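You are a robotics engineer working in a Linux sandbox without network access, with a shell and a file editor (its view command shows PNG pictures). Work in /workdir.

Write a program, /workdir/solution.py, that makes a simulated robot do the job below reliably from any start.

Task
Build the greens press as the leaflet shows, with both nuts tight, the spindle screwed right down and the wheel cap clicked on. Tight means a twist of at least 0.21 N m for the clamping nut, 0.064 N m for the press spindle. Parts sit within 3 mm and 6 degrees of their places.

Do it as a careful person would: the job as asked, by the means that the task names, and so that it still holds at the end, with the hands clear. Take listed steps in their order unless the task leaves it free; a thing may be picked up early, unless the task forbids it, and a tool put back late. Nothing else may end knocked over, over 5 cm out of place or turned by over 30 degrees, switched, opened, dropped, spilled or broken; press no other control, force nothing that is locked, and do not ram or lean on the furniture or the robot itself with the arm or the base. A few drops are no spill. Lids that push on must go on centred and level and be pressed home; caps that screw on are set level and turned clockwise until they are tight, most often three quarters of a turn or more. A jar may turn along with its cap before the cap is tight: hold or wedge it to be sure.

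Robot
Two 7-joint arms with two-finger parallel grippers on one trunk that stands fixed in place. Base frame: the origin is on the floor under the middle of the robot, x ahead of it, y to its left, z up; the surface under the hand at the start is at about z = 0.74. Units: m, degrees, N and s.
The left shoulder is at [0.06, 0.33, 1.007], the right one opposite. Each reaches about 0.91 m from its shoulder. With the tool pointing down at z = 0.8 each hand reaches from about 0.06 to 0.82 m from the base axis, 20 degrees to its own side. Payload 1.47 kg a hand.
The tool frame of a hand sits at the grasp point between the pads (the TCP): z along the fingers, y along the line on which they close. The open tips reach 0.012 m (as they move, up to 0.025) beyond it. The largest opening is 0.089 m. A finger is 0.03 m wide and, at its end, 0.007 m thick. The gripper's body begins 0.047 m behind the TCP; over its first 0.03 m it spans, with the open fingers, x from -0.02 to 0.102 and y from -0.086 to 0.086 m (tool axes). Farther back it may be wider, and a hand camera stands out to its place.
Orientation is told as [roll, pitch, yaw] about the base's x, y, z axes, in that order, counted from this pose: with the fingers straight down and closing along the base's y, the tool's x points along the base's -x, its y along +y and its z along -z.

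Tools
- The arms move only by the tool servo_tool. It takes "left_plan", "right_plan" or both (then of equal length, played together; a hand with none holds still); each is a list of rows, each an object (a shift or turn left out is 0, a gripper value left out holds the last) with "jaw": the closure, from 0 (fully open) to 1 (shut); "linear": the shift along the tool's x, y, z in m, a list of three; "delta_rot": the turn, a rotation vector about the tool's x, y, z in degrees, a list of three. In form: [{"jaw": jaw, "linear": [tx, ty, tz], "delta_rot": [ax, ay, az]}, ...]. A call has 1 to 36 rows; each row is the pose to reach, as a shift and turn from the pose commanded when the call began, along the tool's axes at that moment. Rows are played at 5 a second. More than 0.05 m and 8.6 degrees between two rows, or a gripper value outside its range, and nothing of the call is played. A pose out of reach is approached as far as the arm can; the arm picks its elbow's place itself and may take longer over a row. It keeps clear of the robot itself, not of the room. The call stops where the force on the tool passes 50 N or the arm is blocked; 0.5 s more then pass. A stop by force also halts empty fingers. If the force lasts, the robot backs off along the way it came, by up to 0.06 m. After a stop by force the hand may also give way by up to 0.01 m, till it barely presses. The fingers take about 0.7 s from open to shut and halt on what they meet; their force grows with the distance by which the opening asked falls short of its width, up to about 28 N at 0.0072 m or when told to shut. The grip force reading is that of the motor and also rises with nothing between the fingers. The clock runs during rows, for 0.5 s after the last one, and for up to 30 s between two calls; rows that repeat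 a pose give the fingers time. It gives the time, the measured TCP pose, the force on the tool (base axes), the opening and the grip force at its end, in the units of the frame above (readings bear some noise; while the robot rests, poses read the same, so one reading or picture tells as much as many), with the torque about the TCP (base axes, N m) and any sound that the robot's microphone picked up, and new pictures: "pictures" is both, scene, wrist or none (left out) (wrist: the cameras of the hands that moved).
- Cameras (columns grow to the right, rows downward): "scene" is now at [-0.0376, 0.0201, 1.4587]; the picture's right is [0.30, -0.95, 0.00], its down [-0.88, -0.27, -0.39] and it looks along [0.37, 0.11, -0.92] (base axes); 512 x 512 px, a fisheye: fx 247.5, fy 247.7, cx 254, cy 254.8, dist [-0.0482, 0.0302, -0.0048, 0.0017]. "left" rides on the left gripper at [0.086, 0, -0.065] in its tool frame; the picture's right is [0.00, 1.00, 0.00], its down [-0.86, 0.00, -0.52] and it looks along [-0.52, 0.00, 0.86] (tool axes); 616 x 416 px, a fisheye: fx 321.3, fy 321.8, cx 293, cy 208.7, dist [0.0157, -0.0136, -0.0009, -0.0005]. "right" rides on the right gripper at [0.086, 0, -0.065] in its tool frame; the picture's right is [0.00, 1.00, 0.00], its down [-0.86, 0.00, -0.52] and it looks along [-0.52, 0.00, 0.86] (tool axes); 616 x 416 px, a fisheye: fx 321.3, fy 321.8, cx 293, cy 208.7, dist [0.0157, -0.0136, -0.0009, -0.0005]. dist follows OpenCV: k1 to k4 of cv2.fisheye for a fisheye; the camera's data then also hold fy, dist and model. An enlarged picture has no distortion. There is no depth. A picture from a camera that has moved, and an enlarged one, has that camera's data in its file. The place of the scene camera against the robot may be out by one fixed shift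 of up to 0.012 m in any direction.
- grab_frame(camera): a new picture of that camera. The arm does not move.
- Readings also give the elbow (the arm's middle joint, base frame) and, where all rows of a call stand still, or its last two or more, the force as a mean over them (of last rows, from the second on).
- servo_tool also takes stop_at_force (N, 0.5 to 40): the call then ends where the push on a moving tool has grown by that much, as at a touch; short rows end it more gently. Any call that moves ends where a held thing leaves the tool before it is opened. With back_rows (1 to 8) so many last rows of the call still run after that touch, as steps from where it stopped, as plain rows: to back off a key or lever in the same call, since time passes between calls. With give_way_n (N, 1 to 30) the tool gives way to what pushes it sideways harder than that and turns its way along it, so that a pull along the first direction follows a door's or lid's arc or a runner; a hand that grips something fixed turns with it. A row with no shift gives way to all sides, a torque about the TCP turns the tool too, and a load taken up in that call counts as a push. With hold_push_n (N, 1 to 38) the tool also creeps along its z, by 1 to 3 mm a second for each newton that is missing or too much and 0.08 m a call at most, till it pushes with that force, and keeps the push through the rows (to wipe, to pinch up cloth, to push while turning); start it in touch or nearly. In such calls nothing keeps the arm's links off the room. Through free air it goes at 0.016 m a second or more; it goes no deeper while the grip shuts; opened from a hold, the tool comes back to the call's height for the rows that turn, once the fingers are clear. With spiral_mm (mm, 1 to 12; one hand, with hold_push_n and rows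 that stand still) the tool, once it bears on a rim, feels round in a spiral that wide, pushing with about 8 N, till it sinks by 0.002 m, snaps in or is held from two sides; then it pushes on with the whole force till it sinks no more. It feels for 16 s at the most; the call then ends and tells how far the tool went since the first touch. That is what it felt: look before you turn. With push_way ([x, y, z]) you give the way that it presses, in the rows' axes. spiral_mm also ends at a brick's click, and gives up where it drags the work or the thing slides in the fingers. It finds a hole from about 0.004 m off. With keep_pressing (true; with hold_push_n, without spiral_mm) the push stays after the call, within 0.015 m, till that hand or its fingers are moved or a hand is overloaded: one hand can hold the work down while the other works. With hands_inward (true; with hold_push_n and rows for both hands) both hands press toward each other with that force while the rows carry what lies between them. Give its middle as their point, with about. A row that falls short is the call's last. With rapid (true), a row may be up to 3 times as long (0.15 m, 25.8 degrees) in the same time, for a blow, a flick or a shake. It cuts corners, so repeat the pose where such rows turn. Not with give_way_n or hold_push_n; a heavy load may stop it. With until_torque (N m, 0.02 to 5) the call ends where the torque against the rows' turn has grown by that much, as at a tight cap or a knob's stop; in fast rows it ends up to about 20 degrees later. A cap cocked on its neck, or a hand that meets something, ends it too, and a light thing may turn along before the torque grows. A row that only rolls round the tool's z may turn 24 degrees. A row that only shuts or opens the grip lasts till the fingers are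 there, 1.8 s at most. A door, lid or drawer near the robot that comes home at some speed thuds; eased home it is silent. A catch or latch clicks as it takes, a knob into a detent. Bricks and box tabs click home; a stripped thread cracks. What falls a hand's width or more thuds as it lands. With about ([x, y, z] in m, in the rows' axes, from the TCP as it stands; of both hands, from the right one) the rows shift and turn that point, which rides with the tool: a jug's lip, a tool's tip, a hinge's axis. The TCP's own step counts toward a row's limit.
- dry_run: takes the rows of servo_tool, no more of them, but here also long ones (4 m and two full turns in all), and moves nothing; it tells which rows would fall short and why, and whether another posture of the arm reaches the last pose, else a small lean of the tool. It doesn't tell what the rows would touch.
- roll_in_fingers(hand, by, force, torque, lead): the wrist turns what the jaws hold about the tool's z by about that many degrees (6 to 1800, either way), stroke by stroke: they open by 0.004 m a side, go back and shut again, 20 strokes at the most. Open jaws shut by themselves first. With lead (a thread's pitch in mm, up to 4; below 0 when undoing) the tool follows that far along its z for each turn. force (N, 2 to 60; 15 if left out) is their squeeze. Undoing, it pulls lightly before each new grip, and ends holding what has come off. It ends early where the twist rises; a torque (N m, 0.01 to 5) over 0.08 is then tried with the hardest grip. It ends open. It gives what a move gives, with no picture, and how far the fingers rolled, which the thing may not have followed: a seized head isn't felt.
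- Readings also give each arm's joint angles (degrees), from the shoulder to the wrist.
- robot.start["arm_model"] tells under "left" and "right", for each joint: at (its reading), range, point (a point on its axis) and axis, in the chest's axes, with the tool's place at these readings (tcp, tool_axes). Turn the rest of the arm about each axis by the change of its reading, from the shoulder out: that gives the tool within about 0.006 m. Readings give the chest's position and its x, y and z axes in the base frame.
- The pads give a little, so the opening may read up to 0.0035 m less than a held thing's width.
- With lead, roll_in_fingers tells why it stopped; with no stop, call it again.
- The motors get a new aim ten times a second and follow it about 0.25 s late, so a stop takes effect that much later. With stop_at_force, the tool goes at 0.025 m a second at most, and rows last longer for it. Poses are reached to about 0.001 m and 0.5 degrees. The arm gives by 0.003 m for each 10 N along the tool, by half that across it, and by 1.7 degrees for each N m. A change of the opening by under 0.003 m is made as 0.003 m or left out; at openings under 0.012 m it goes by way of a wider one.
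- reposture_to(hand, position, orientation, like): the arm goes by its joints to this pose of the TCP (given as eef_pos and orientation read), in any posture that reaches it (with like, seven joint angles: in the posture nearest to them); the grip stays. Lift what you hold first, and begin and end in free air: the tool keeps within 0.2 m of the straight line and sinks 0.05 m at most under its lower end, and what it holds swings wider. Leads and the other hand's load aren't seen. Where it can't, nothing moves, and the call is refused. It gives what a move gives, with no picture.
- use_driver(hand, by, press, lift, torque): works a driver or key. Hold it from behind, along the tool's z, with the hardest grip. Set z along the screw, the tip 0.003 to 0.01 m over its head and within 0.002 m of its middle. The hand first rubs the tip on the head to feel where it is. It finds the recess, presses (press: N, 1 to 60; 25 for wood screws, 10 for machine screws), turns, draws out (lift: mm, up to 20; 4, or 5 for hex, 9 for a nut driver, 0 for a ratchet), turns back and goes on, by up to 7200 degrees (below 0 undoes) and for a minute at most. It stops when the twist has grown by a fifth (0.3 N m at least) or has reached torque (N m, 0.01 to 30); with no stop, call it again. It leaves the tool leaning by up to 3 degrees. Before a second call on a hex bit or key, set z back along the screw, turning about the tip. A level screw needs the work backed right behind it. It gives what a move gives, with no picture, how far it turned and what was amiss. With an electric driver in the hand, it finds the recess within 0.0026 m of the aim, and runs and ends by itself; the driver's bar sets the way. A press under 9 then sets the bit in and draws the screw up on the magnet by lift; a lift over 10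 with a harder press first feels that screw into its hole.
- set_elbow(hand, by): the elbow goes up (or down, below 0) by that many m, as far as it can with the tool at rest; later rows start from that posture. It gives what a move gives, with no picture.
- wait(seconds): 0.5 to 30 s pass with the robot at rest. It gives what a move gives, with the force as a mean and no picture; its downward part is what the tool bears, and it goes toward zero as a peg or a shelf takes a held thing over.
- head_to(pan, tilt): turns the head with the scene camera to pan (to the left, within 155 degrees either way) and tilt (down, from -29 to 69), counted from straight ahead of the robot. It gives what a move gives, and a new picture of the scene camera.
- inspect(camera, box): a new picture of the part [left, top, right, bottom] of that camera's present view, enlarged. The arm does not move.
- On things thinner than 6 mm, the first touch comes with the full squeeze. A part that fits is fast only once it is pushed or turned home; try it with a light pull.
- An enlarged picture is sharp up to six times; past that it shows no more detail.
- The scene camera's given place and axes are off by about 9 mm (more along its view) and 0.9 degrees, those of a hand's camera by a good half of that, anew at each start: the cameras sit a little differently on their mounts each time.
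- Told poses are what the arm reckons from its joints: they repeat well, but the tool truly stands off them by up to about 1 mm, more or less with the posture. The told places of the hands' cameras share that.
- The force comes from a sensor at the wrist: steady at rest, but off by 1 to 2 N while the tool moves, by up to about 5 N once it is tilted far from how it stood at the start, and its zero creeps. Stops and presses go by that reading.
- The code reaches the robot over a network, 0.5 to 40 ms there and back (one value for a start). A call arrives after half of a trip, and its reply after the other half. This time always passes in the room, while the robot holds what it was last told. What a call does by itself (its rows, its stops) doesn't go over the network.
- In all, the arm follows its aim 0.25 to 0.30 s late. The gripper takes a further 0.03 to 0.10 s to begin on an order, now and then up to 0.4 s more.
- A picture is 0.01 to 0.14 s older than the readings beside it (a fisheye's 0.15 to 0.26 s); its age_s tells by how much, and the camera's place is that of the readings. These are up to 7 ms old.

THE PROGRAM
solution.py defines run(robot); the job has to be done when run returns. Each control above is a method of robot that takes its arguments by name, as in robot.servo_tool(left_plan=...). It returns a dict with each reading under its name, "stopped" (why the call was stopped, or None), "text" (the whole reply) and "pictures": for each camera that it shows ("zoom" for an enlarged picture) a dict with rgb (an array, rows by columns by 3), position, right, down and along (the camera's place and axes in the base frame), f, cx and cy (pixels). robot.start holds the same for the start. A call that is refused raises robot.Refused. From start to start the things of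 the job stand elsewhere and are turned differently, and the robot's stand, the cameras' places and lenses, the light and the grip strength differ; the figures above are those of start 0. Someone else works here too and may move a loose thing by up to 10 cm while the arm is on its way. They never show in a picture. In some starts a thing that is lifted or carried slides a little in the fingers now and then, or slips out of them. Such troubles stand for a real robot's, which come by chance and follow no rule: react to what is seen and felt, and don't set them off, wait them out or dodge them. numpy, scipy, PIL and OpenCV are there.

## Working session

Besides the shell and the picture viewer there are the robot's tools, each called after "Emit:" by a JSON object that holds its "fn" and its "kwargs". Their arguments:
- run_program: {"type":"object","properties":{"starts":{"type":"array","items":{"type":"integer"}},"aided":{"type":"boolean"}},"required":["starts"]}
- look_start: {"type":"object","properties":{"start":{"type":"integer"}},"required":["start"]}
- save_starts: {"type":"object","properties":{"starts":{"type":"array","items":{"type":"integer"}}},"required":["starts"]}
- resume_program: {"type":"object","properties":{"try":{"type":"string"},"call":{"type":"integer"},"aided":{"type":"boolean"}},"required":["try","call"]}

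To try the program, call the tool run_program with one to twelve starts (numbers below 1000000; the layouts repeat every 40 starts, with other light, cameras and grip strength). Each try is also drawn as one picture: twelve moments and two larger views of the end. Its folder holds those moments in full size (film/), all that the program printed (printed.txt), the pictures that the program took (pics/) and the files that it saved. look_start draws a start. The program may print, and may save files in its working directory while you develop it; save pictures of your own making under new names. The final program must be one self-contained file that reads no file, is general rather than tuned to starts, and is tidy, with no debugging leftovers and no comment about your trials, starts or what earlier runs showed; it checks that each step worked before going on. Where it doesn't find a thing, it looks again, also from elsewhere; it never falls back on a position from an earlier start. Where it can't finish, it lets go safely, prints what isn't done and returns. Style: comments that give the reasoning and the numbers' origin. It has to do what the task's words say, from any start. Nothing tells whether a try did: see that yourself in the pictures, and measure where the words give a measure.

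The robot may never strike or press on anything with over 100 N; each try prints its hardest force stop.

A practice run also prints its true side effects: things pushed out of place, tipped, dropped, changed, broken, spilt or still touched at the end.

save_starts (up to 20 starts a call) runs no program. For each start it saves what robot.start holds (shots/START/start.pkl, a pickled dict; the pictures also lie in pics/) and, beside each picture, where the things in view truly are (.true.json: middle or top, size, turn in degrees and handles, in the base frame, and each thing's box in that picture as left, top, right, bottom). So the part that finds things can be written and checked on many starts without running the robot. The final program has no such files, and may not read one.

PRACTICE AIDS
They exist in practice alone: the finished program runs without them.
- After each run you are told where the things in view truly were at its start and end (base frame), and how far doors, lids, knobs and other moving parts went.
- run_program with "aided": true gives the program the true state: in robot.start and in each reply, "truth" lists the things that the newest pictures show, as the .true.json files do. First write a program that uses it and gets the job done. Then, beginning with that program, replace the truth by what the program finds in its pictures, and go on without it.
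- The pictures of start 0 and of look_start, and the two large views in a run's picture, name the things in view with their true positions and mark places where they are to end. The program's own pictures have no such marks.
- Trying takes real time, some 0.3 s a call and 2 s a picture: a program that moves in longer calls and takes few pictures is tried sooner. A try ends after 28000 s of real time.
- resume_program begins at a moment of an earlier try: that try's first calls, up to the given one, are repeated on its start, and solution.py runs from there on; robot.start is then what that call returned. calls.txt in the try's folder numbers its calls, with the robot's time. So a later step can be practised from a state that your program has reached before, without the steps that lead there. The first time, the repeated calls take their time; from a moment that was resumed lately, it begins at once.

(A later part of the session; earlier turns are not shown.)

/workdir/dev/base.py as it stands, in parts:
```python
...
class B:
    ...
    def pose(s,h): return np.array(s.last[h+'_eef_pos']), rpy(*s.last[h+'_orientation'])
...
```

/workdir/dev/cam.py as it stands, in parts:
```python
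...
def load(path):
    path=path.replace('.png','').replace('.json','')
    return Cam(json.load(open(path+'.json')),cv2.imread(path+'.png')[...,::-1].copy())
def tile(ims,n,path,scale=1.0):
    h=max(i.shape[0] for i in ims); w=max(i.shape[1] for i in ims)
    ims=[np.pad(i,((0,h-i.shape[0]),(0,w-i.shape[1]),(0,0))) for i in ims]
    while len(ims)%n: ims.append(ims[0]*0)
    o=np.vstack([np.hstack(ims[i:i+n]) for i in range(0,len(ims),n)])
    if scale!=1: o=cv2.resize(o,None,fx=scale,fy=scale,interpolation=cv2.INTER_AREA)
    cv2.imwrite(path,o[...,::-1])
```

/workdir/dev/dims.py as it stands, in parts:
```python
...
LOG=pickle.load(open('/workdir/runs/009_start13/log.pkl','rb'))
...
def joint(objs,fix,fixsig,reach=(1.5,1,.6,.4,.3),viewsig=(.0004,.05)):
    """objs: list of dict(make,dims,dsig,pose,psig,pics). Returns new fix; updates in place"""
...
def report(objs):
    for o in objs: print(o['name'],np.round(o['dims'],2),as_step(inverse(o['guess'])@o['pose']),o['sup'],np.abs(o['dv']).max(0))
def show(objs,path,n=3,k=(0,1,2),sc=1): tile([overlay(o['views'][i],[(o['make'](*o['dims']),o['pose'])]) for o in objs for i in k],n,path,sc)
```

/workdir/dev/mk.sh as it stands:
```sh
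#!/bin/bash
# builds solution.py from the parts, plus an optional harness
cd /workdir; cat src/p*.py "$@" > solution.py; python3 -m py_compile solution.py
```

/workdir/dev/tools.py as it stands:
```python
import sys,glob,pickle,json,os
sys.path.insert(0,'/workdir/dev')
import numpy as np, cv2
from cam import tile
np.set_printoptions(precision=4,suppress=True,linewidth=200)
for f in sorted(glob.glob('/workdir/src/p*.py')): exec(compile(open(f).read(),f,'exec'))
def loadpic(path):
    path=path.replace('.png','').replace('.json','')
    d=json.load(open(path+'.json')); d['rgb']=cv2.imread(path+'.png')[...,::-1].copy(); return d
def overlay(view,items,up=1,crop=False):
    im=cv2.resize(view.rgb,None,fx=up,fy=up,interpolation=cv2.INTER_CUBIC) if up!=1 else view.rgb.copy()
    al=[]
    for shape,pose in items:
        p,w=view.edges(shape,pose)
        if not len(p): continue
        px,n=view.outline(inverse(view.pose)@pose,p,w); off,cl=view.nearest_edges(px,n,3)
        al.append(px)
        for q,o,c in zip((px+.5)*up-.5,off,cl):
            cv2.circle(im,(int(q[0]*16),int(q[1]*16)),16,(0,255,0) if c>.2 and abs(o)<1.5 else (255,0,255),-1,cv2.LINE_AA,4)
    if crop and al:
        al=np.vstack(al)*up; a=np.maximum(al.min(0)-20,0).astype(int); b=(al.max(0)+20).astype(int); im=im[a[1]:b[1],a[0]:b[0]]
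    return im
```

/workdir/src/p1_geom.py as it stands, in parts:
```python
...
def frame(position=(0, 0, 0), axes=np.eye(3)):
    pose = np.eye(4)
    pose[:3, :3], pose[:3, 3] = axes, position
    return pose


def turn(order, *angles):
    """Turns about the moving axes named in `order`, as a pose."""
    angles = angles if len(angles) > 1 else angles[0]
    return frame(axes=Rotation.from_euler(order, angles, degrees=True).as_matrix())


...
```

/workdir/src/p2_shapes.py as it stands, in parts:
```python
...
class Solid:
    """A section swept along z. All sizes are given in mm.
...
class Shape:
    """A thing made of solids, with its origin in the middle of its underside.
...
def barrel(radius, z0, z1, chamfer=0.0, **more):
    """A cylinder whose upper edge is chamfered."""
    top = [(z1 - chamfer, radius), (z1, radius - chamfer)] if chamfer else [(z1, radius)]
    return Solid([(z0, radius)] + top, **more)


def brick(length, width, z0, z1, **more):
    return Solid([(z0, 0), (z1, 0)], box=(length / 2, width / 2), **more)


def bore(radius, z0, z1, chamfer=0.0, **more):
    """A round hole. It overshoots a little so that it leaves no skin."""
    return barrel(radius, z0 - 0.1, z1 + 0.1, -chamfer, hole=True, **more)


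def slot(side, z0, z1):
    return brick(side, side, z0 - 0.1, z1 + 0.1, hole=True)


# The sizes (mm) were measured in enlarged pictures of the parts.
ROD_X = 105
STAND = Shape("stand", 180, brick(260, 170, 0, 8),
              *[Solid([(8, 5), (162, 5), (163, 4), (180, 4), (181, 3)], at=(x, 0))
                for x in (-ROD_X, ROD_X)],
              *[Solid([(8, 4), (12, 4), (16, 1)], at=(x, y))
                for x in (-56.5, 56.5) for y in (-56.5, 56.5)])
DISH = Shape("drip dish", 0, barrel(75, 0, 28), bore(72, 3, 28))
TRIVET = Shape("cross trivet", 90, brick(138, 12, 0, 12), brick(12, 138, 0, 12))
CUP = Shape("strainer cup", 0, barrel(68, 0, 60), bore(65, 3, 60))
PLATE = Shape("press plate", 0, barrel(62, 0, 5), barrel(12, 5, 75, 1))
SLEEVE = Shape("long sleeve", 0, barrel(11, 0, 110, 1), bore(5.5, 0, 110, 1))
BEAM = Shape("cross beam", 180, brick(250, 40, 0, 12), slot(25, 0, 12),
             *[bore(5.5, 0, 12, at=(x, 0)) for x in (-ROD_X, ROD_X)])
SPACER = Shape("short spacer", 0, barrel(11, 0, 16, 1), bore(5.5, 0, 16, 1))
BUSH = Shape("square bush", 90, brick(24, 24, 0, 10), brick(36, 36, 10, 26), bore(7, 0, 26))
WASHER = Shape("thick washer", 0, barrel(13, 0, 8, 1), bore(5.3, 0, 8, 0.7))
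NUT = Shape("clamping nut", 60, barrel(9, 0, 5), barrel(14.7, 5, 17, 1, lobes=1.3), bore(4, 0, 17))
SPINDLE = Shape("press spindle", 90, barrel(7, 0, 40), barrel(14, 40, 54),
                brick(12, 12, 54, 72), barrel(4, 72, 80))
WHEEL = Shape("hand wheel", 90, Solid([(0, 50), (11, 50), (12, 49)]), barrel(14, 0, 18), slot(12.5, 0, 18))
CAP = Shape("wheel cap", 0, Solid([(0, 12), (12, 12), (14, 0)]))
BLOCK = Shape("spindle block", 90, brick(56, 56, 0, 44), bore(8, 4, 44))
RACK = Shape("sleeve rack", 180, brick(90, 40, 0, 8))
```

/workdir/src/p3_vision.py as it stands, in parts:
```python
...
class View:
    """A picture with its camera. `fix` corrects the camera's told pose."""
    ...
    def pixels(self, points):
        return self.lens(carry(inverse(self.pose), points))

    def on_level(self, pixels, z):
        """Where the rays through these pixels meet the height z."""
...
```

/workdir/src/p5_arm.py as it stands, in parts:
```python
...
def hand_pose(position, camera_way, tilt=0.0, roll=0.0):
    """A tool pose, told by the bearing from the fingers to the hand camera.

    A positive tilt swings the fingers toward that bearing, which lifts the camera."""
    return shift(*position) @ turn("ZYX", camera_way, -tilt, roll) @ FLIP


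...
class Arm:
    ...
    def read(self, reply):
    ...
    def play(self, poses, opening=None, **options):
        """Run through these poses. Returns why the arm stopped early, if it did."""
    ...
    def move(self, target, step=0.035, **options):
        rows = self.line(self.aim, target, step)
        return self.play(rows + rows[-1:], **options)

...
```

```bash
cd /workdir && cat dev/cam.py && ls runs/009_start13 runs/009_start13/pics | head -80 && ls start0/pics pics
```

```text
import numpy as np, cv2, json
class Cam:
    def __init__(s,d,rgb=None):
        s.p=np.array(d['position'],float); R=np.array([d['right'],d['down'],d['along']],float)
        u,_,vt=np.linalg.svd(R); s.R=u@vt
        s.f=d['f']; s.fy=d.get('fy',d['f']); s.c=np.array([d['cx'],d['cy']]); s.k=np.array(d['dist']) if 'dist' in d else None
        s.rgb=d.get('rgb',rgb)
    def proj(s,P):
        q=(np.asarray(P,float)-s.p)@s.R.T
        if s.k is None: return q[...,:2]/q[...,2:]*[s.f,s.fy]+s.c
        r=np.hypot(q[...,0],q[...,1])+1e-12; t=np.arctan2(r,q[...,2]); t2=t*t
        td=t*(1+t2*(s.k[0]+t2*(s.k[1]+t2*(s.k[2]+t2*s.k[3]))))
        return q[...,:2]*(td/r)[...,None]*[s.f,s.fy]+s.c
    def ray(s,uv):
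        m=(np.asarray(uv,float)-s.c)/[s.f,s.fy]
        if s.k is None: q=np.concatenate([m,np.ones(m.shape[:-1]+(1,))],-1)
        else:
            td=np.linalg.norm(m,axis=-1)+1e-12; t=td.copy()
            for _ in range(8):
                t2=t*t; t=td/(1+t2*(s.k[0]+t2*(s.k[1]+t2*(s.k[2]+t2*s.k[3]))))
            q=np.concatenate([m*(np.sin(t)/td)[...,None],np.cos(t)[...,None]],-1)
        q=q/np.linalg.norm(q,axis=-1,keepdims=True)
        return q@s.R
    def hit(s,uv,z):
        d=s.ray(uv); return s.p+d*((z-s.p[2])/d[...,2])[...,None]
def load(path):
    path=path.replace('.png','').replace('.json','')
    return Cam(json.load(open(path+'.json')),cv2.imread(path+'.png')[...,::-1].copy())
def tile(ims,n,path,scale=1.0):
    h=max(i.shape[0] for i in ims); w=max(i.shape[1] for i in ims)
    ims=[np.pad(i,((0,h-i.shape[0]),(0,w-i.shape[1]),(0,0))) for i in ims]
    while len(ims)%n: ims.append(ims[0]*0)
    o=np.vstack([np.hstack(ims[i:i+n]) for i in range(0,len(ims),n)])
    if scale!=1: o=cv2.resize(o,None,fx=scale,fy=scale,interpolation=cv2.INTER_AREA)
    cv2.imwrite(path,o[...,::-1])
runs/009_start13:
calls.txt
film
film.png
log.pkl
pics
printed.txt
solution.py

runs/009_start13/pics:
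000_left.json
000_left.png
000_right.json
000_right.png
000_scene.json
000_scene.png
010_zoom.json
010_zoom.png
014_zoom.json
014_zoom.png
017_zoom.json
017_zoom.png
025_zoom.json
025_zoom.png
029_zoom.json
029_zoom.png
032_zoom.json
032_zoom.png
040_zoom.json
040_zoom.png
044_zoom.json
044_zoom.png
047_zoom.json
047_zoom.png
055_zoom.json
055_zoom.png
059_zoom.json
059_zoom.png
062_zoom.json
062_zoom.png
070_zoom.json
070_zoom.png
074_zoom.json
074_zoom.png
077_zoom.json
077_zoom.png
085_zoom.json
085_zoom.png
088_zoom.json
088_zoom.png
092_zoom.json
092_zoom.png
099_zoom.json
099_zoom.png
102_zoom.json
102_zoom.png
106_zoom.json
106_zoom.png
114_zoom.json
114_zoom.png
117_zoom.json
117_zoom.png
121_zoom.json
121_zoom.png
127_zoom.json
127_zoom.png
130_zoom.json
130_zoom.png
134_zoom.json
134_zoom.png
141_zoom.json
141_zoom.png
144_zoom.json
144_zoom.png
148_zoom.json
148_zoom.png
155_zoom.json
155_zoom.png
158_zoom.json
158_zoom.png
pics:

start0/pics:
000_left.json
000_left.png
000_right.json
000_right.png
000_scene.json
000_scene.png
```

View /workdir/start0/pics/000_scene.png

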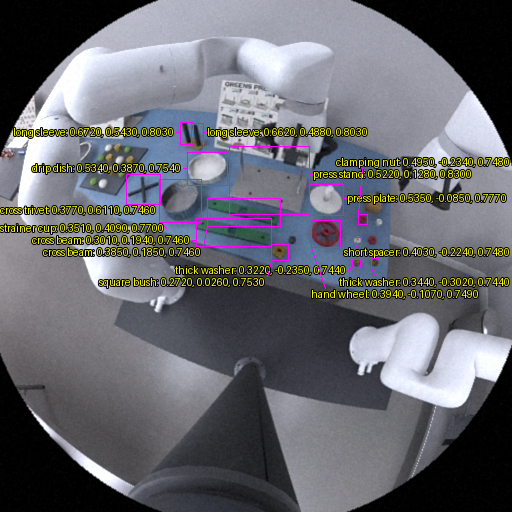

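```bash
cd /workdir && cat > /tmp/t.py <<'E'
exec(open('/workdir/dev/dims.py').read())
for l in LOG: print(l['name'],end='; ')
pics=[l for l in LOG if l['name']=='press spindle']
tile([np.asarray(p['pic']['rgb']) for p in pics],3,'/tmp/a.png')
E
python3 /tmp/t.py; grep -l spindle -r shots/*/pics/*.true.json | head; cat runs/009_start13/printed.txt | tail -30
```

```text
stand; stand; stand; cross beam; cross beam; cross beam; strainer cup; strainer cup; strainer cup; drip dish; drip dish; drip dish; cross trivet; cross trivet; cross trivet; long sleeve; long sleeve; long sleeve; sleeve rack; sleeve rack; sleeve rack; press plate; press plate; press plate; hand wheel; hand wheel; hand wheel; clamping nut; clamping nut; clamping nut; short spacer; short spacer; short spacer; thick washer; thick washer; thick washer; square bush; square bush; square bush; wheel cap; wheel cap; wheel cap; spindle block; spindle block; spindle block; press spindle; press spindle; press spindle; thick washer None 0.2960475615912441 [-86.1, 3.4, 133.9, 148.6, -25.5, 35.0, -75.0]
square bush None 0.4328686168622984 [-121.1, -26.2, 135.1, 118.7, 26.0, 45.1, 101.7]
square bush None 0.43286861686229844 [-134.6, -21.7, 149.8, 119.3, 15.8, 42.7, -11.0]
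square bush None 0.4257703883714298 [-132.4, -20.8, 151.6, 121.3, -3.5, 39.1, -92.7]
wheel cap [ 0.42551387 -0.18033687  0.74      ]
wheel cap None 0.3236747722190319 [-119.5, -1.6, 141.9, 143.9, 1.7, 34.7, 118.7]
wheel cap None 0.32367477221903185 [-110.7, -1.9, 133.2, 143.8, 2.3, 34.8, -1.6]
wheel cap None 0.31711472510844124 [-102.7, -2.0, 129.2, 144.6, -19.1, 34.2, -79.6]
spindle block [ 0.62570173 -0.26985092  0.74      ]
spindle block None 0.5010399316855563 [-126.0, -43.3, 119.9, 99.5, 41.8, 62.8, 93.9]
spindle block None 0.5010399316855564 [-139.3, -32.8, 139.0, 101.0, 25.1, 55.9, -16.0]
spindle block None 0.4933048838801927 [-140.3, -29.5, 145.9, 104.4, 5.4, 49.0, -100.2]
press spindle [ 0.56451901 -0.27293216  0.74      ]
press spindle None 0.44101728825428865 [-113.3, -34.7, 112.7, 115.5, 39.0, 56.4, 93.1]
press spindle None 0.44101728825428865 [-129.4, -22.4, 132.8, 116.9, 21.4, 49.4, -14.9]
press spindle None 0.4334427434088847 [-136.2, -18.1, 145.0, 119.5, -2.4, 44.1, -94.4]
0 0.95 0.74 0.6332 every row is in reach
0 0.95 0.745 0.638 every row is in reach
0 0.95 0.75 0.6427 every row is in reach
0 0.95 0.755 0.6475 every row is in reach
0 0.95 0.76 0.6523 right hand would fall short: row 1 (row 1: joint 1 at its end (1 is at the shoulder); short by 0.004 m and 0.0 degrees; no clear posture reaches the last pose from here; it does with the tool turned by [0.0, -15.0, 0.0] degrees about the base axes)
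0 0.8 0.77 0.6353 every row is in reach
0 0.8 0.775 0.6403 every row is in reach
0 0.8 0.78 0.6452 every row is in reach
0 0.8 0.785 0.6502 every row is in reach
45 0.8 0.915 0.6325 every row is in reach
45 0.8 0.92 0.6374 every row is in reach
45 0.8 0.925 0.6424 every row is in reach
45 0.8 0.93 0.6474 every row is in reach
45 0.8 0.935 0.6523 right hand would fall short: row 1 (row 1: the arm is stretched; short by 0.004 m and 0.0 degrees; no clear posture reaches the last pose from here)
```

View /tmp/a.png

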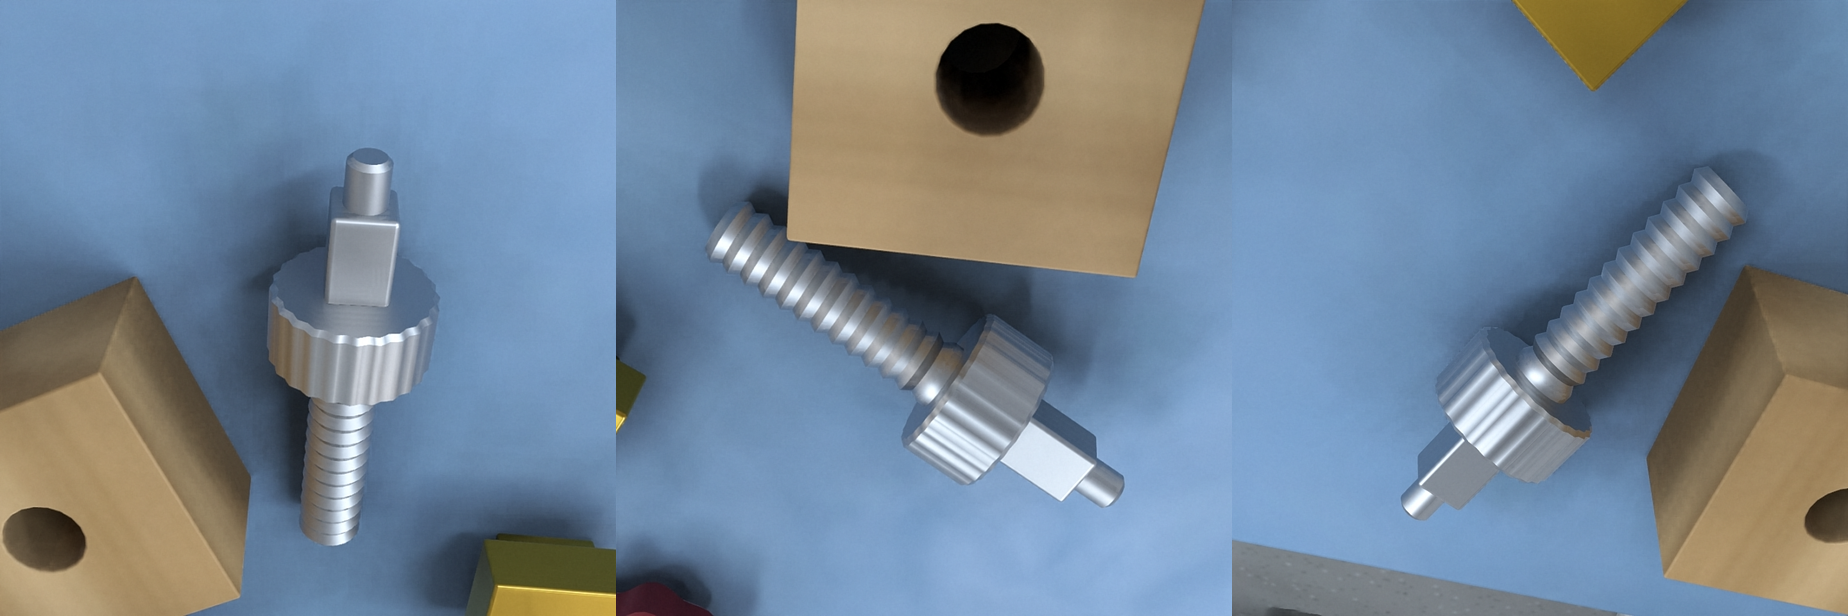

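```bash
cd /workdir && cat > /tmp/t.py <<'E'
exec(open('/workdir/dev/dims.py').read())
fix=pickle.load(open('/tmp/fixR13b.pkl','rb'))
pics=[l for l in LOG if l['name']=='press spindle']
V=[View(p['pic'],fix) for p in pics]
def tri(obs):
    A=np.zeros((3,3));b=np.zeros(3)
    for v,uv in obs:
        o=v.pose[:3,3]; d=v.on_level(uv,.7)-o; d/=np.linalg.norm(d); M=np.eye(3)-np.outer(d,d); A+=M; b+=M@o
    p=np.linalg.solve(A,b); print(p,[ (v.pixels(p)-uv).round(1) for v,uv in obs]); return p
a=tri([(V[0],(371,157)),(V[1],(501,493)),(V[2],(181,508))])
b=tri([(V[1],(114,230)),(V[2],(490,190))])
print(np.linalg.norm(a-b))
z=(a-b)/np.linalg.norm(a-b); x=np.cross((0,0,1),z); x/=np.linalg.norm(x); P=frame(b,np.c_[x,np.cross(z,x),z])
def make(r,L,rc,Lc,s,Ls,rp,Lp):
    return Shape('s',90,barrel(r,0,L),barrel(rc,L,L+Lc),brick(s,s,L+Lc,L+Lc+Ls),barrel(rp,L+Lc+Ls,L+Lc+Ls+Lp,1))
best=None
tile([overlay(v,[(make(7,52,15,16,12,18,4,10),P@turn('Z',20))]) for v in V],3,'/tmp/a.png')
pickle.dump(P,open('/tmp/P.pkl','wb'))
E
python3 /tmp/t.py
```

```text
[ 0.5416 -0.3099  0.7631] [array([-1.3, -0.6]), array([-2.5, -1.6]), array([-1.8,  1.7])]
[ 0.5836 -0.2279  0.7459] [array([-2.2, -1.8]), array([-2.3,  1.8])]
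0.09371188231633322
```

View /tmp/a.png

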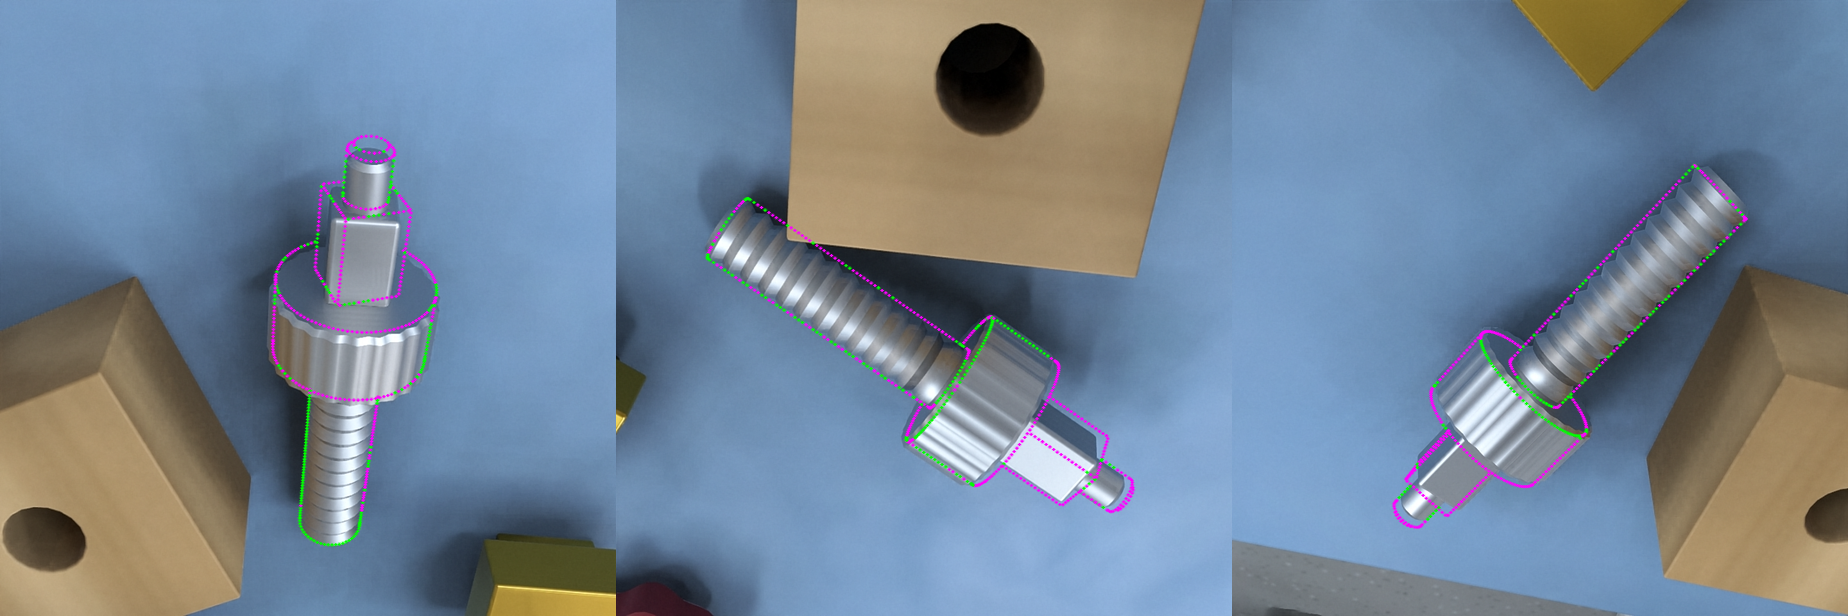

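```bash
cd /workdir && cat > /tmp/t.py <<'E'
exec(open('/workdir/dev/dims.py').read())
fix=pickle.load(open('/tmp/fixR13b.pkl','rb'))
pics=[l for l in LOG if l['name']=='press spindle']
V=[View(p['pic'],fix) for p in pics]
P=pickle.load(open('/tmp/P.pkl','rb'))
def make(r,L,rc,Lc,s,Ls,rp,Lp):
    return Shape('s',90,barrel(r,0,L),barrel(rc,L,L+Lc,1),brick(s,s,L+Lc,L+Lc+Ls),barrel(rp,L+Lc+Ls,L+Lc+Ls+Lp,1))
o=dict(name='s',make=make,dims=[6.7,52,15.8,15.5,11.5,17.5,4,9],dsig=1.0,pose=P@turn('Z',0),psig=[.003,.003,.002,2,2,8],pics=pics,views=V,guess=P)
joint([o],fix,np.zeros(6),reach=(1.5,1,1,.6,.4,.3))
report([o]); print(o['pose'])
show([o],'/tmp/a.png')
E
python3 /tmp/t.py
```

```text
s [ 6.71 50.98 15.96 15.08 11.52 17.82  4.05  9.2 ] [ 0.0003  0.0009  0.0006  0.7146 -0.2692 -1.0384] [0.85, 0.8, 0.79] [0.0002 0.0002 0.0001 0.0127 0.0184 0.0194]
[[ 0.8862  0.0942 -0.4537  0.5837]
 [-0.463   0.144  -0.8746 -0.2285]
 [-0.017   0.9851  0.1712  0.7469]
 [ 0.      0.      0.      1.    ]]
```

View /tmp/a.png

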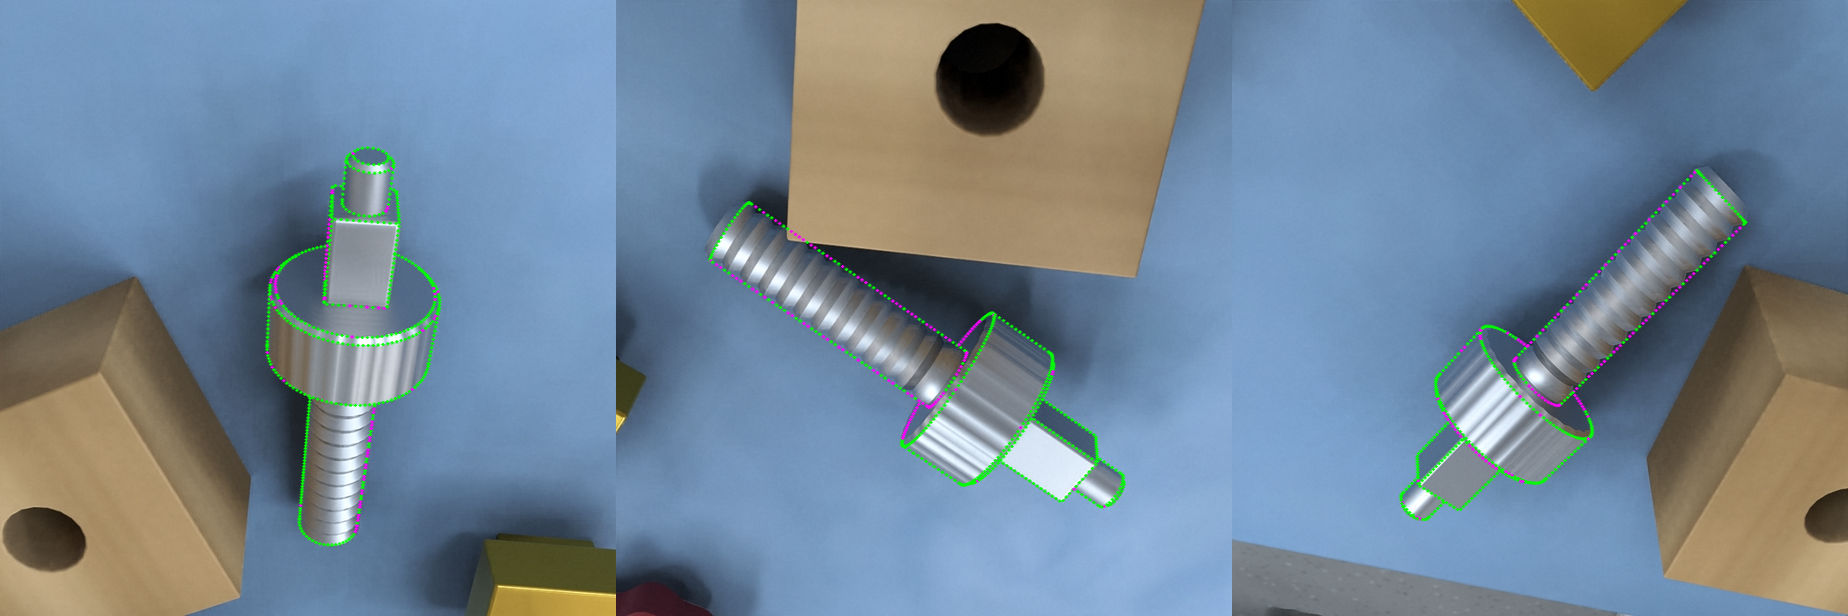

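```bash
cd /workdir && python3 - <<'E'
import re
s=open('src/p2_shapes.py').read()
i=s.index('# The sizes (mm) were measured')
s=s[:i]+'''# The sizes (mm) were measured in enlarged pictures of the parts.
ROD_X = 105
STAND = Shape("stand", 180, brick(260, 170, 0, 10),
              *[Solid([(10, 5), (160, 5), (161, 4), (180, 4), (181, 3)], at=(x, 0))
                for x in (-ROD_X, ROD_X)],
              *[Solid([(10, 5), (12, 5), (20, 0.5)], at=(x, y))
                for x in (-57.8, 57.8) for y in (-57.8, 57.8)])
DISH = Shape("drip dish", 0, barrel(75, 0, 28), bore(72, 4, 28))
TRIVET = Shape("cross trivet", 90, brick(138, 12, 0, 12), brick(12, 138, 0, 12))
CUP = Shape("strainer cup", 0, barrel(68, 0, 60), bore(65, 4, 60))
PLATE = Shape("press plate", 0, barrel(62, 0, 6), barrel(12, 6, 75))
SLEEVE = Shape("long sleeve", 0, barrel(11, 0, 110, 0.6), bore(5.4, 0, 110, 0.9))
BEAM = Shape("cross beam", 180, brick(250, 40, 0, 12), slot(25.3, 0, 12),
             *[bore(5.9, 0, 12, at=(x, 0)) for x in (-ROD_X, ROD_X)])
SPACER = Shape("short spacer", 0, barrel(11, 0, 16, 0.6), bore(5.3, 0, 16, 0.6))
BUSH = Shape("square bush", 90, brick(24, 24, 0, 10), brick(36, 36, 10, 26), bore(7, 0, 26))
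WASHER = Shape("thick washer", 0, barrel(13, 0, 8, 0.6), bore(5.3, 0, 8, 0.6))
NUT = Shape("clamping nut", 60, barrel(9, 0, 5), barrel(15.5, 5, 17, 0.8, lobes=1.25), bore(4.3, 0, 17))
SPINDLE = Shape("press spindle", 90, barrel(6.8, 0, 52), barrel(16, 52, 67, 1),
                brick(11.8, 11.8, 67, 85), barrel(4, 85, 94, 1))
WHEEL = Shape("hand wheel", 90, barrel(50, 0, 11), bore(39, 0, 11), brick(80, 8, 1.5, 8.3),
              brick(8, 80, 1.5, 8.3), barrel(15, 0, 18), slot(13.1, 0, 18))
CAP = Shape("wheel cap", 0, Solid([(0, 12), (11.5, 12), (14, 0)]))
BLOCK = Shape("spindle block", 90, brick(56, 56, 0, 40), bore(7.9, 4, 40))
RACK = Shape("sleeve rack", 180, brick(100, 45, 0, 8))


'''
open('src/p2_shapes.py','w').write(s)
E
cat > dev/h_survey.py <<'E'
import pickle
def run(robot):
    log=[]
    arms=[Arm(robot,'left'),Arm(robot,'right')]
    L,R=arms
    def unwind(a):
        j=a.reply[a.side+'_joint angles'][6]
        n=int(abs(j)/20)
        ang=j*(1 if a.side=='left' else -1)
        a.play([a.aim@turn('Z',ang*i/n) for i in range(1,n+1)])
        print(a.side,j,a.reply[a.side+'_joint angles'])
    def park(a):
        s=1 if a.side=='left' else -1
        print(a.move(hand_pose((.33,s*.55,1.1),s*40)),a.reply[a.side+'_joint angles'])
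    def shot(a,x,y):
        s=a.move(hand_pose((x,y,1.06),0,24)); 
        p=robot.grab_frame(camera=a.side)['pictures'][a.side]
        log.append(dict(hand=a.side,tool=a.pose,pic=p)); print(a.side,x,y,s,a.reply[a.side+'_joint angles'])
    unwind(R); unwind(L)
    park(L)
    shot(R,.36,-.22); shot(R,.68,-.22); park(R)
    shot(L,.36,.52); shot(L,.66,.52); shot(L,.64,.15); shot(L,.36,.15)
    pickle.dump(log,open('log.pkl','wb'))
E
dev/mk.sh dev/h_survey.py; python3 - <<'E'
import pickle
d=pickle.load(open('/workdir/shots/0/start.pkl','rb'))
for s in ('left','right'):
    m=d['arm_model'][s]; print(m)
E
```

```text
{'at': [35.08, -8.55, 5.41, 111.83, 0.85, 76.58, -139.75], 'range': [[-175.0, 175.0], [-116.0, 118.0], [-175.0, 175.0], [-3.0, 181.0], [-175.0, 175.0], [-95.0, 178.0], [-175.0, 175.0]], 'point': [[0.06, 0.33, 0.0], [0.06, 0.33, 0.0], [0.0243, 0.355, 0.2897], [0.0638, 0.3213, 0.2975], [0.3311, 0.0936, 0.2941], [0.3311, 0.0936, 0.2941], [0.3893, 0.0444, 0.1972]], 'axis': [[0.0, 0.0, -1.0], [0.5747, 0.8184, 0.0], [0.1217, -0.0855, -0.9889], [0.6484, 0.7612, 0.014], [-0.7429, 0.6285, 0.2303], [0.6458, 0.7635, -0.0004], [-0.0012, 0.0015, 1.0]], 'slides': [False, False, False, False, False, False, False], 'tcp': [0.3895, 0.0442, 0.0474], 'tool_axes': [[-1.0, -0.0004, -0.0012], [-0.0004, 1.0, -0.0015], [0.0012, -0.0015, -1.0]]}
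{'at': [73.95, -44.2, -40.16, 122.05, -26.91, 94.05, -139.15], 'range': [[-175.0, 175.0], [-116.0, 118.0], [-175.0, 175.0], [-3.0, 181.0], [-175.0, 175.0], [-95.0, 178.0], [-175.0, 175.0]], 'point': [[0.06, -0.33, 0.0], [0.06, -0.33, 0.0], [0.0035, -0.5263, 0.21], [0.044, -0.508, 0.238], [0.322, -0.3149, 0.3314], [0.322, -0.3149, 0.3314], [0.3798, -0.2654, 0.2345]], 'axis': [[0.0, 0.0, 1.0], [-0.961, 0.2766, 0.0], [-0.1928, -0.67, 0.7169], [-0.6066, 0.6557, 0.4496], [0.7561, 0.6506, 0.0713], [-0.6522, 0.7581, -0.002], [0.0017, -0.0012, -1.0]], 'slides': [False, False, False, False, False, False, False], 'tcp': [0.38, -0.2656, 0.0847], 'tool_axes': [[-1.0, 0.0026, -0.0017], [0.0026, 1.0, -0.0012], [0.0017, -0.0012, -1.0]]}
```

Emit:
{"fn": "run_program", "kwargs": {"starts": [40,51]}}

```text
start 40: the program ran to its end; ended at 27 s after 16 calls; force stops 0; side effects: none; picture: runs/010_start40/film.png
truly, at the start (base frame, m): press stand middle [0.522, 0.129, 0.83], turned -89.0 degrees; drip dish middle [0.534, 0.387, 0.754], turned -93.0 degrees; cross trivet middle [0.377, 0.611, 0.746], turned -143.0 degrees; strainer cup middle [0.351, 0.409, 0.77], turned 3.0 degrees; press plate middle [0.535, -0.085, 0.777], turned -90.0 degrees; long sleeve middle [0.671, 0.544, 0.803], turned -100.0 degrees; cross beam middle [0.301, 0.194, 0.746], turned -87.0 degrees; short spacer middle [0.509, -0.302, 0.748], turned -29.0 degrees; thick washer middle [0.322, -0.235, 0.744], turned 175.0 degrees; long sleeve middle [0.662, 0.488, 0.803], turned -100.0 degrees; cross beam middle [0.385, 0.185, 0.746], turned -89.0 degrees; short spacer middle [0.403, -0.224, 0.748], turned -129.0 degrees; thick washer middle [0.344, -0.302, 0.744], turned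 20.0 degrees; square bush middle [0.272, 0.026, 0.753], turned 69.0 degrees; hand wheel middle [0.394, -0.107, 0.749], turned 25.0 degrees; clamping nut middle [0.495, -0.234, 0.748], turned -36.0 degrees
truly, at the end (base frame, m): press stand middle [0.522, 0.129, 0.83], turned -89.0 degrees; drip dish middle [0.534, 0.387, 0.754], turned -93.0 degrees; cross trivet middle [0.377, 0.611, 0.746], turned -143.0 degrees; strainer cup middle [0.351, 0.409, 0.77], turned 3.0 degrees; press plate middle [0.535, -0.085, 0.777], turned -90.0 degrees; long sleeve middle [0.671, 0.544, 0.803], turned -100.0 degrees; cross beam middle [0.301, 0.194, 0.746], turned -87.0 degrees; short spacer middle [0.509, -0.302, 0.748], turned -29.0 degrees; thick washer middle [0.322, -0.235, 0.744], turned 175.0 degrees; long sleeve middle [0.662, 0.488, 0.803], turned -100.0 degrees; cross beam middle [0.385, 0.185, 0.746], turned -89.0 degrees; short spacer middle [0.403, -0.224, 0.748], turned -129.0 degrees; thick washer middle [0.344, -0.302, 0.744], turned 20.0 degrees; square bush middle [0.272, 0.026, 0.753], turned 69.0 degrees; hand wheel middle [0.394, -0.107, 0.749], turned 25.0 degrees; clamping nut middle [0.495, -0.234, 0.748], turned -36.0 degrees
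right 160.3 [-50.7, -9.2, 37.8, 119.9, 6.1, 67.5, 3.7]
left -141.1 [24.3, -11.5, 13.5, 113.9, 2.8, 77.1, -1.6]
None [-9.2, -27.1, -22.6, 118.5, -9.9, 87.1, 11.1]
right 0.36 -0.22 None [-21.8, -62.6, 31.8, 147.7, 30.2, 67.0, -5.7]
right 0.68 -0.22 None [-41.2, 22.6, 63.4, 93.9, -32.9, 55.1, 30.6]
None [-71.6, -28.1, 24.0, 119.0, 11.2, 86.8, -10.8]
left 0.36 0.52 None [0.0, -48.1, -30.4, 143.1, -14.1, 58.8, -21.1]
left 0.66 0.52 None [14.1, 15.5, -39.1, 93.7, 23.2, 53.4, -32.8]
left 0.64 0.15 None [47.6, 9.1, -30.1, 100.1, -4.1, 49.3, 20.6]
left 0.36 0.15 None [52.6, -42.2, -9.6, 143.2, -26.0, 63.0, 53.2]

start 51: the program ran to its end; ended at 27 s after 16 calls; force stops 0; side effects: none; picture: runs/010_start51/film.png
truly, at the start (base frame, m): press stand middle [0.63, 0.14, 0.83], turned -92.0 degrees; drip dish middle [0.632, 0.379, 0.754], turned -93.0 degrees; cross trivet middle [0.475, 0.608, 0.746], turned 111.0 degrees; strainer cup middle [0.426, 0.354, 0.77], turned -96.0 degrees; press plate middle [0.64, -0.086, 0.777], turned -84.0 degrees; long sleeve middle [0.668, 0.556, 0.803], turned -78.0 degrees; cross beam middle [0.401, 0.124, 0.746], turned -91.0 degrees; short spacer middle [0.482, -0.253, 0.748], turned -54.0 degrees; thick washer middle [0.433, -0.242, 0.744], turned 123.0 degrees; long sleeve middle [0.679, 0.501, 0.803], turned -78.0 degrees; cross beam middle [0.47, 0.139, 0.746], turned -90.0 degrees; short spacer middle [0.467, -0.336, 0.748], turned -137.0 degrees; thick washer middle [0.671, -0.193, 0.744], turned 113.0 degrees; square bush middle [0.77, -0.177, 0.753], turned -102.0 degrees; hand wheel middle [0.495, -0.068, 0.749], turned -90.0 degrees; clamping nut middle [0.502, -0.175, 0.748], turned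 -8.0 degrees
truly, at the end (base frame, m): press stand middle [0.63, 0.14, 0.83], turned -92.0 degrees; drip dish middle [0.632, 0.379, 0.754], turned -93.0 degrees; cross trivet middle [0.475, 0.608, 0.746], turned 111.0 degrees; strainer cup middle [0.426, 0.354, 0.77], turned -96.0 degrees; press plate middle [0.64, -0.086, 0.777], turned -84.0 degrees; long sleeve middle [0.668, 0.556, 0.803], turned -78.0 degrees; cross beam middle [0.401, 0.124, 0.746], turned -91.0 degrees; short spacer middle [0.482, -0.253, 0.748], turned -54.0 degrees; thick washer middle [0.433, -0.242, 0.744], turned 123.0 degrees; long sleeve middle [0.679, 0.501, 0.803], turned -78.0 degrees; cross beam middle [0.47, 0.139, 0.746], turned -90.0 degrees; short spacer middle [0.467, -0.336, 0.748], turned -137.0 degrees; thick washer middle [0.671, -0.193, 0.744], turned 113.0 degrees; square bush middle [0.77, -0.177, 0.753], turned -102.0 degrees; hand wheel middle [0.495, -0.068, 0.749], turned -90.0 degrees; clamping nut middle [0.502, -0.175, 0.748], turned -8.0 degrees
right -142.7 [55.5, -20.3, -40.9, 124.4, -13.9, 71.8, -16.2]
left -140.6 [31.8, -15.1, 4.3, 115.0, 1.2, 80.2, -3.7]
None [-1.0, -29.2, -28.1, 118.8, -13.4, 87.5, 14.6]
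right 0.36 -0.22 None [38.8, -51.2, -8.2, 148.8, -21.7, 62.9, 39.3]
right 0.68 -0.22 None [36.2, 13.2, -27.8, 95.6, 2.4, 49.1, 9.2]
None [17.1, -35.7, -39.2, 118.0, -21.6, 90.9, 22.9]
left 0.36 0.52 None [7.7, -51.8, -35.3, 142.6, -21.3, 61.0, -14.8]
left 0.66 0.52 None [26.0, 19.8, -54.5, 93.0, 30.9, 55.9, -37.0]
left 0.64 0.15 None [67.6, 12.7, -52.8, 100.0, 3.9, 49.4, 15.6]
left 0.36 0.15 None [69.4, -44.8, -21.1, 141.9, -36.2, 68.9, 62.1]
```

```bash
cd /workdir && cat > dev/sv.py <<'E'
exec(open('/workdir/dev/tools.py').read())
def survey_log(n):
    f=[g for g in sorted(glob.glob(f'/workdir/runs/01[0-4]_start{n}/log.pkl'))][-1]
    return pickle.load(open(f,'rb'))
E
cat > /tmp/t.py <<'E'
exec(open('/workdir/dev/sv.py').read())
tile([l['pic']['rgb'] for l in survey_log(51)],3,'/tmp/a.png')
E
python3 /tmp/t.py
```

```text
(no output)
```

View /tmp/a.png

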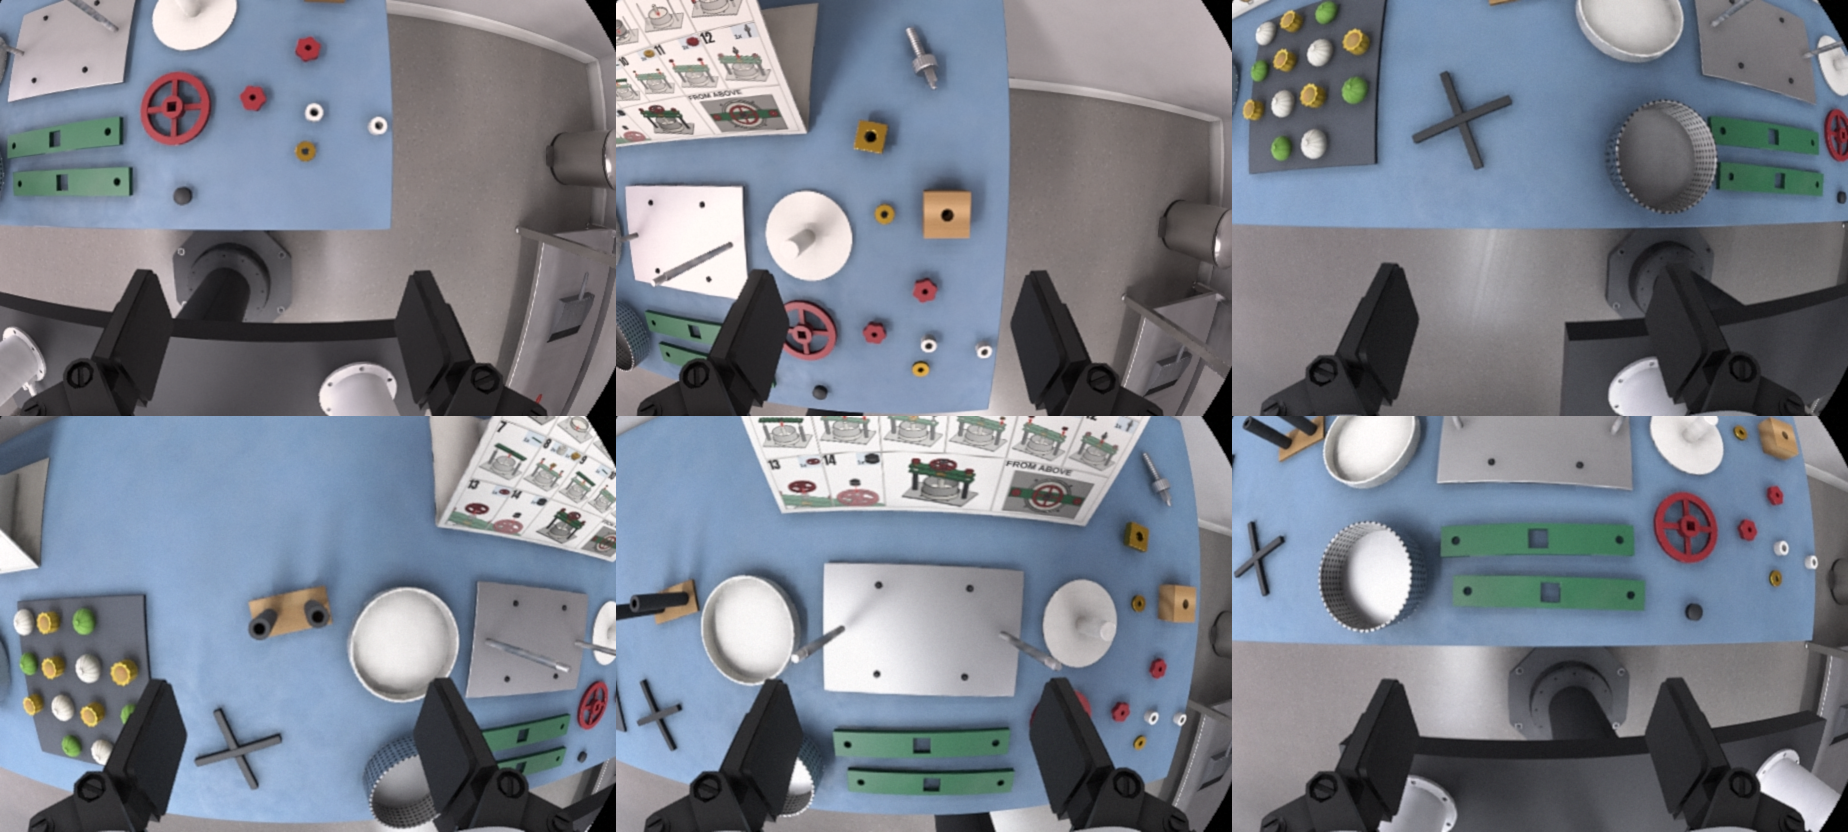

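```bash
cd /workdir && sed -i 's/shot(R,.36,-.22); shot(R,.68,-.22)/shot(R,.42,-.2); shot(R,.72,-.22)/; s/shot(L,.36,.52); shot(L,.66,.52); shot(L,.64,.15); shot(L,.36,.15)/shot(L,.42,.55); shot(L,.70,.55); shot(L,.69,.18); shot(L,.44,.18)/' dev/h_survey.py && sed -i "s/; print(a.side,x,y,s,a.reply\[a.side+'_joint angles'\])/; s and print(s)/; s/^        print(a.side,j,.*//; s/print(a.move(hand_pose((.33,s\*.55,1.1),s\*40)),.*/a.move(hand_pose((.33,s*.55,1.1),s*40))/" dev/h_survey.py && dev/mk.sh dev/h_survey.py && cat dev/h_survey.py
```

```text
import pickle
def run(robot):
    log=[]
    arms=[Arm(robot,'left'),Arm(robot,'right')]
    L,R=arms
    def unwind(a):
        j=a.reply[a.side+'_joint angles'][6]
        n=int(abs(j)/20)
        ang=j*(1 if a.side=='left' else -1)
        a.play([a.aim@turn('Z',ang*i/n) for i in range(1,n+1)])

    def park(a):
        s=1 if a.side=='left' else -1
        a.move(hand_pose((.33,s*.55,1.1),s*40))
    def shot(a,x,y):
        s=a.move(hand_pose((x,y,1.06),0,24)); 
        p=robot.grab_frame(camera=a.side)['pictures'][a.side]
        log.append(dict(hand=a.side,tool=a.pose,pic=p)); s and print(s)
    unwind(R); unwind(L)
    park(L)
    shot(R,.42,-.2); shot(R,.72,-.22); park(R)
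    shot(L,.42,.55); shot(L,.70,.55); shot(L,.69,.18); shot(L,.44,.18)
    pickle.dump(log,open('log.pkl','wb'))
```

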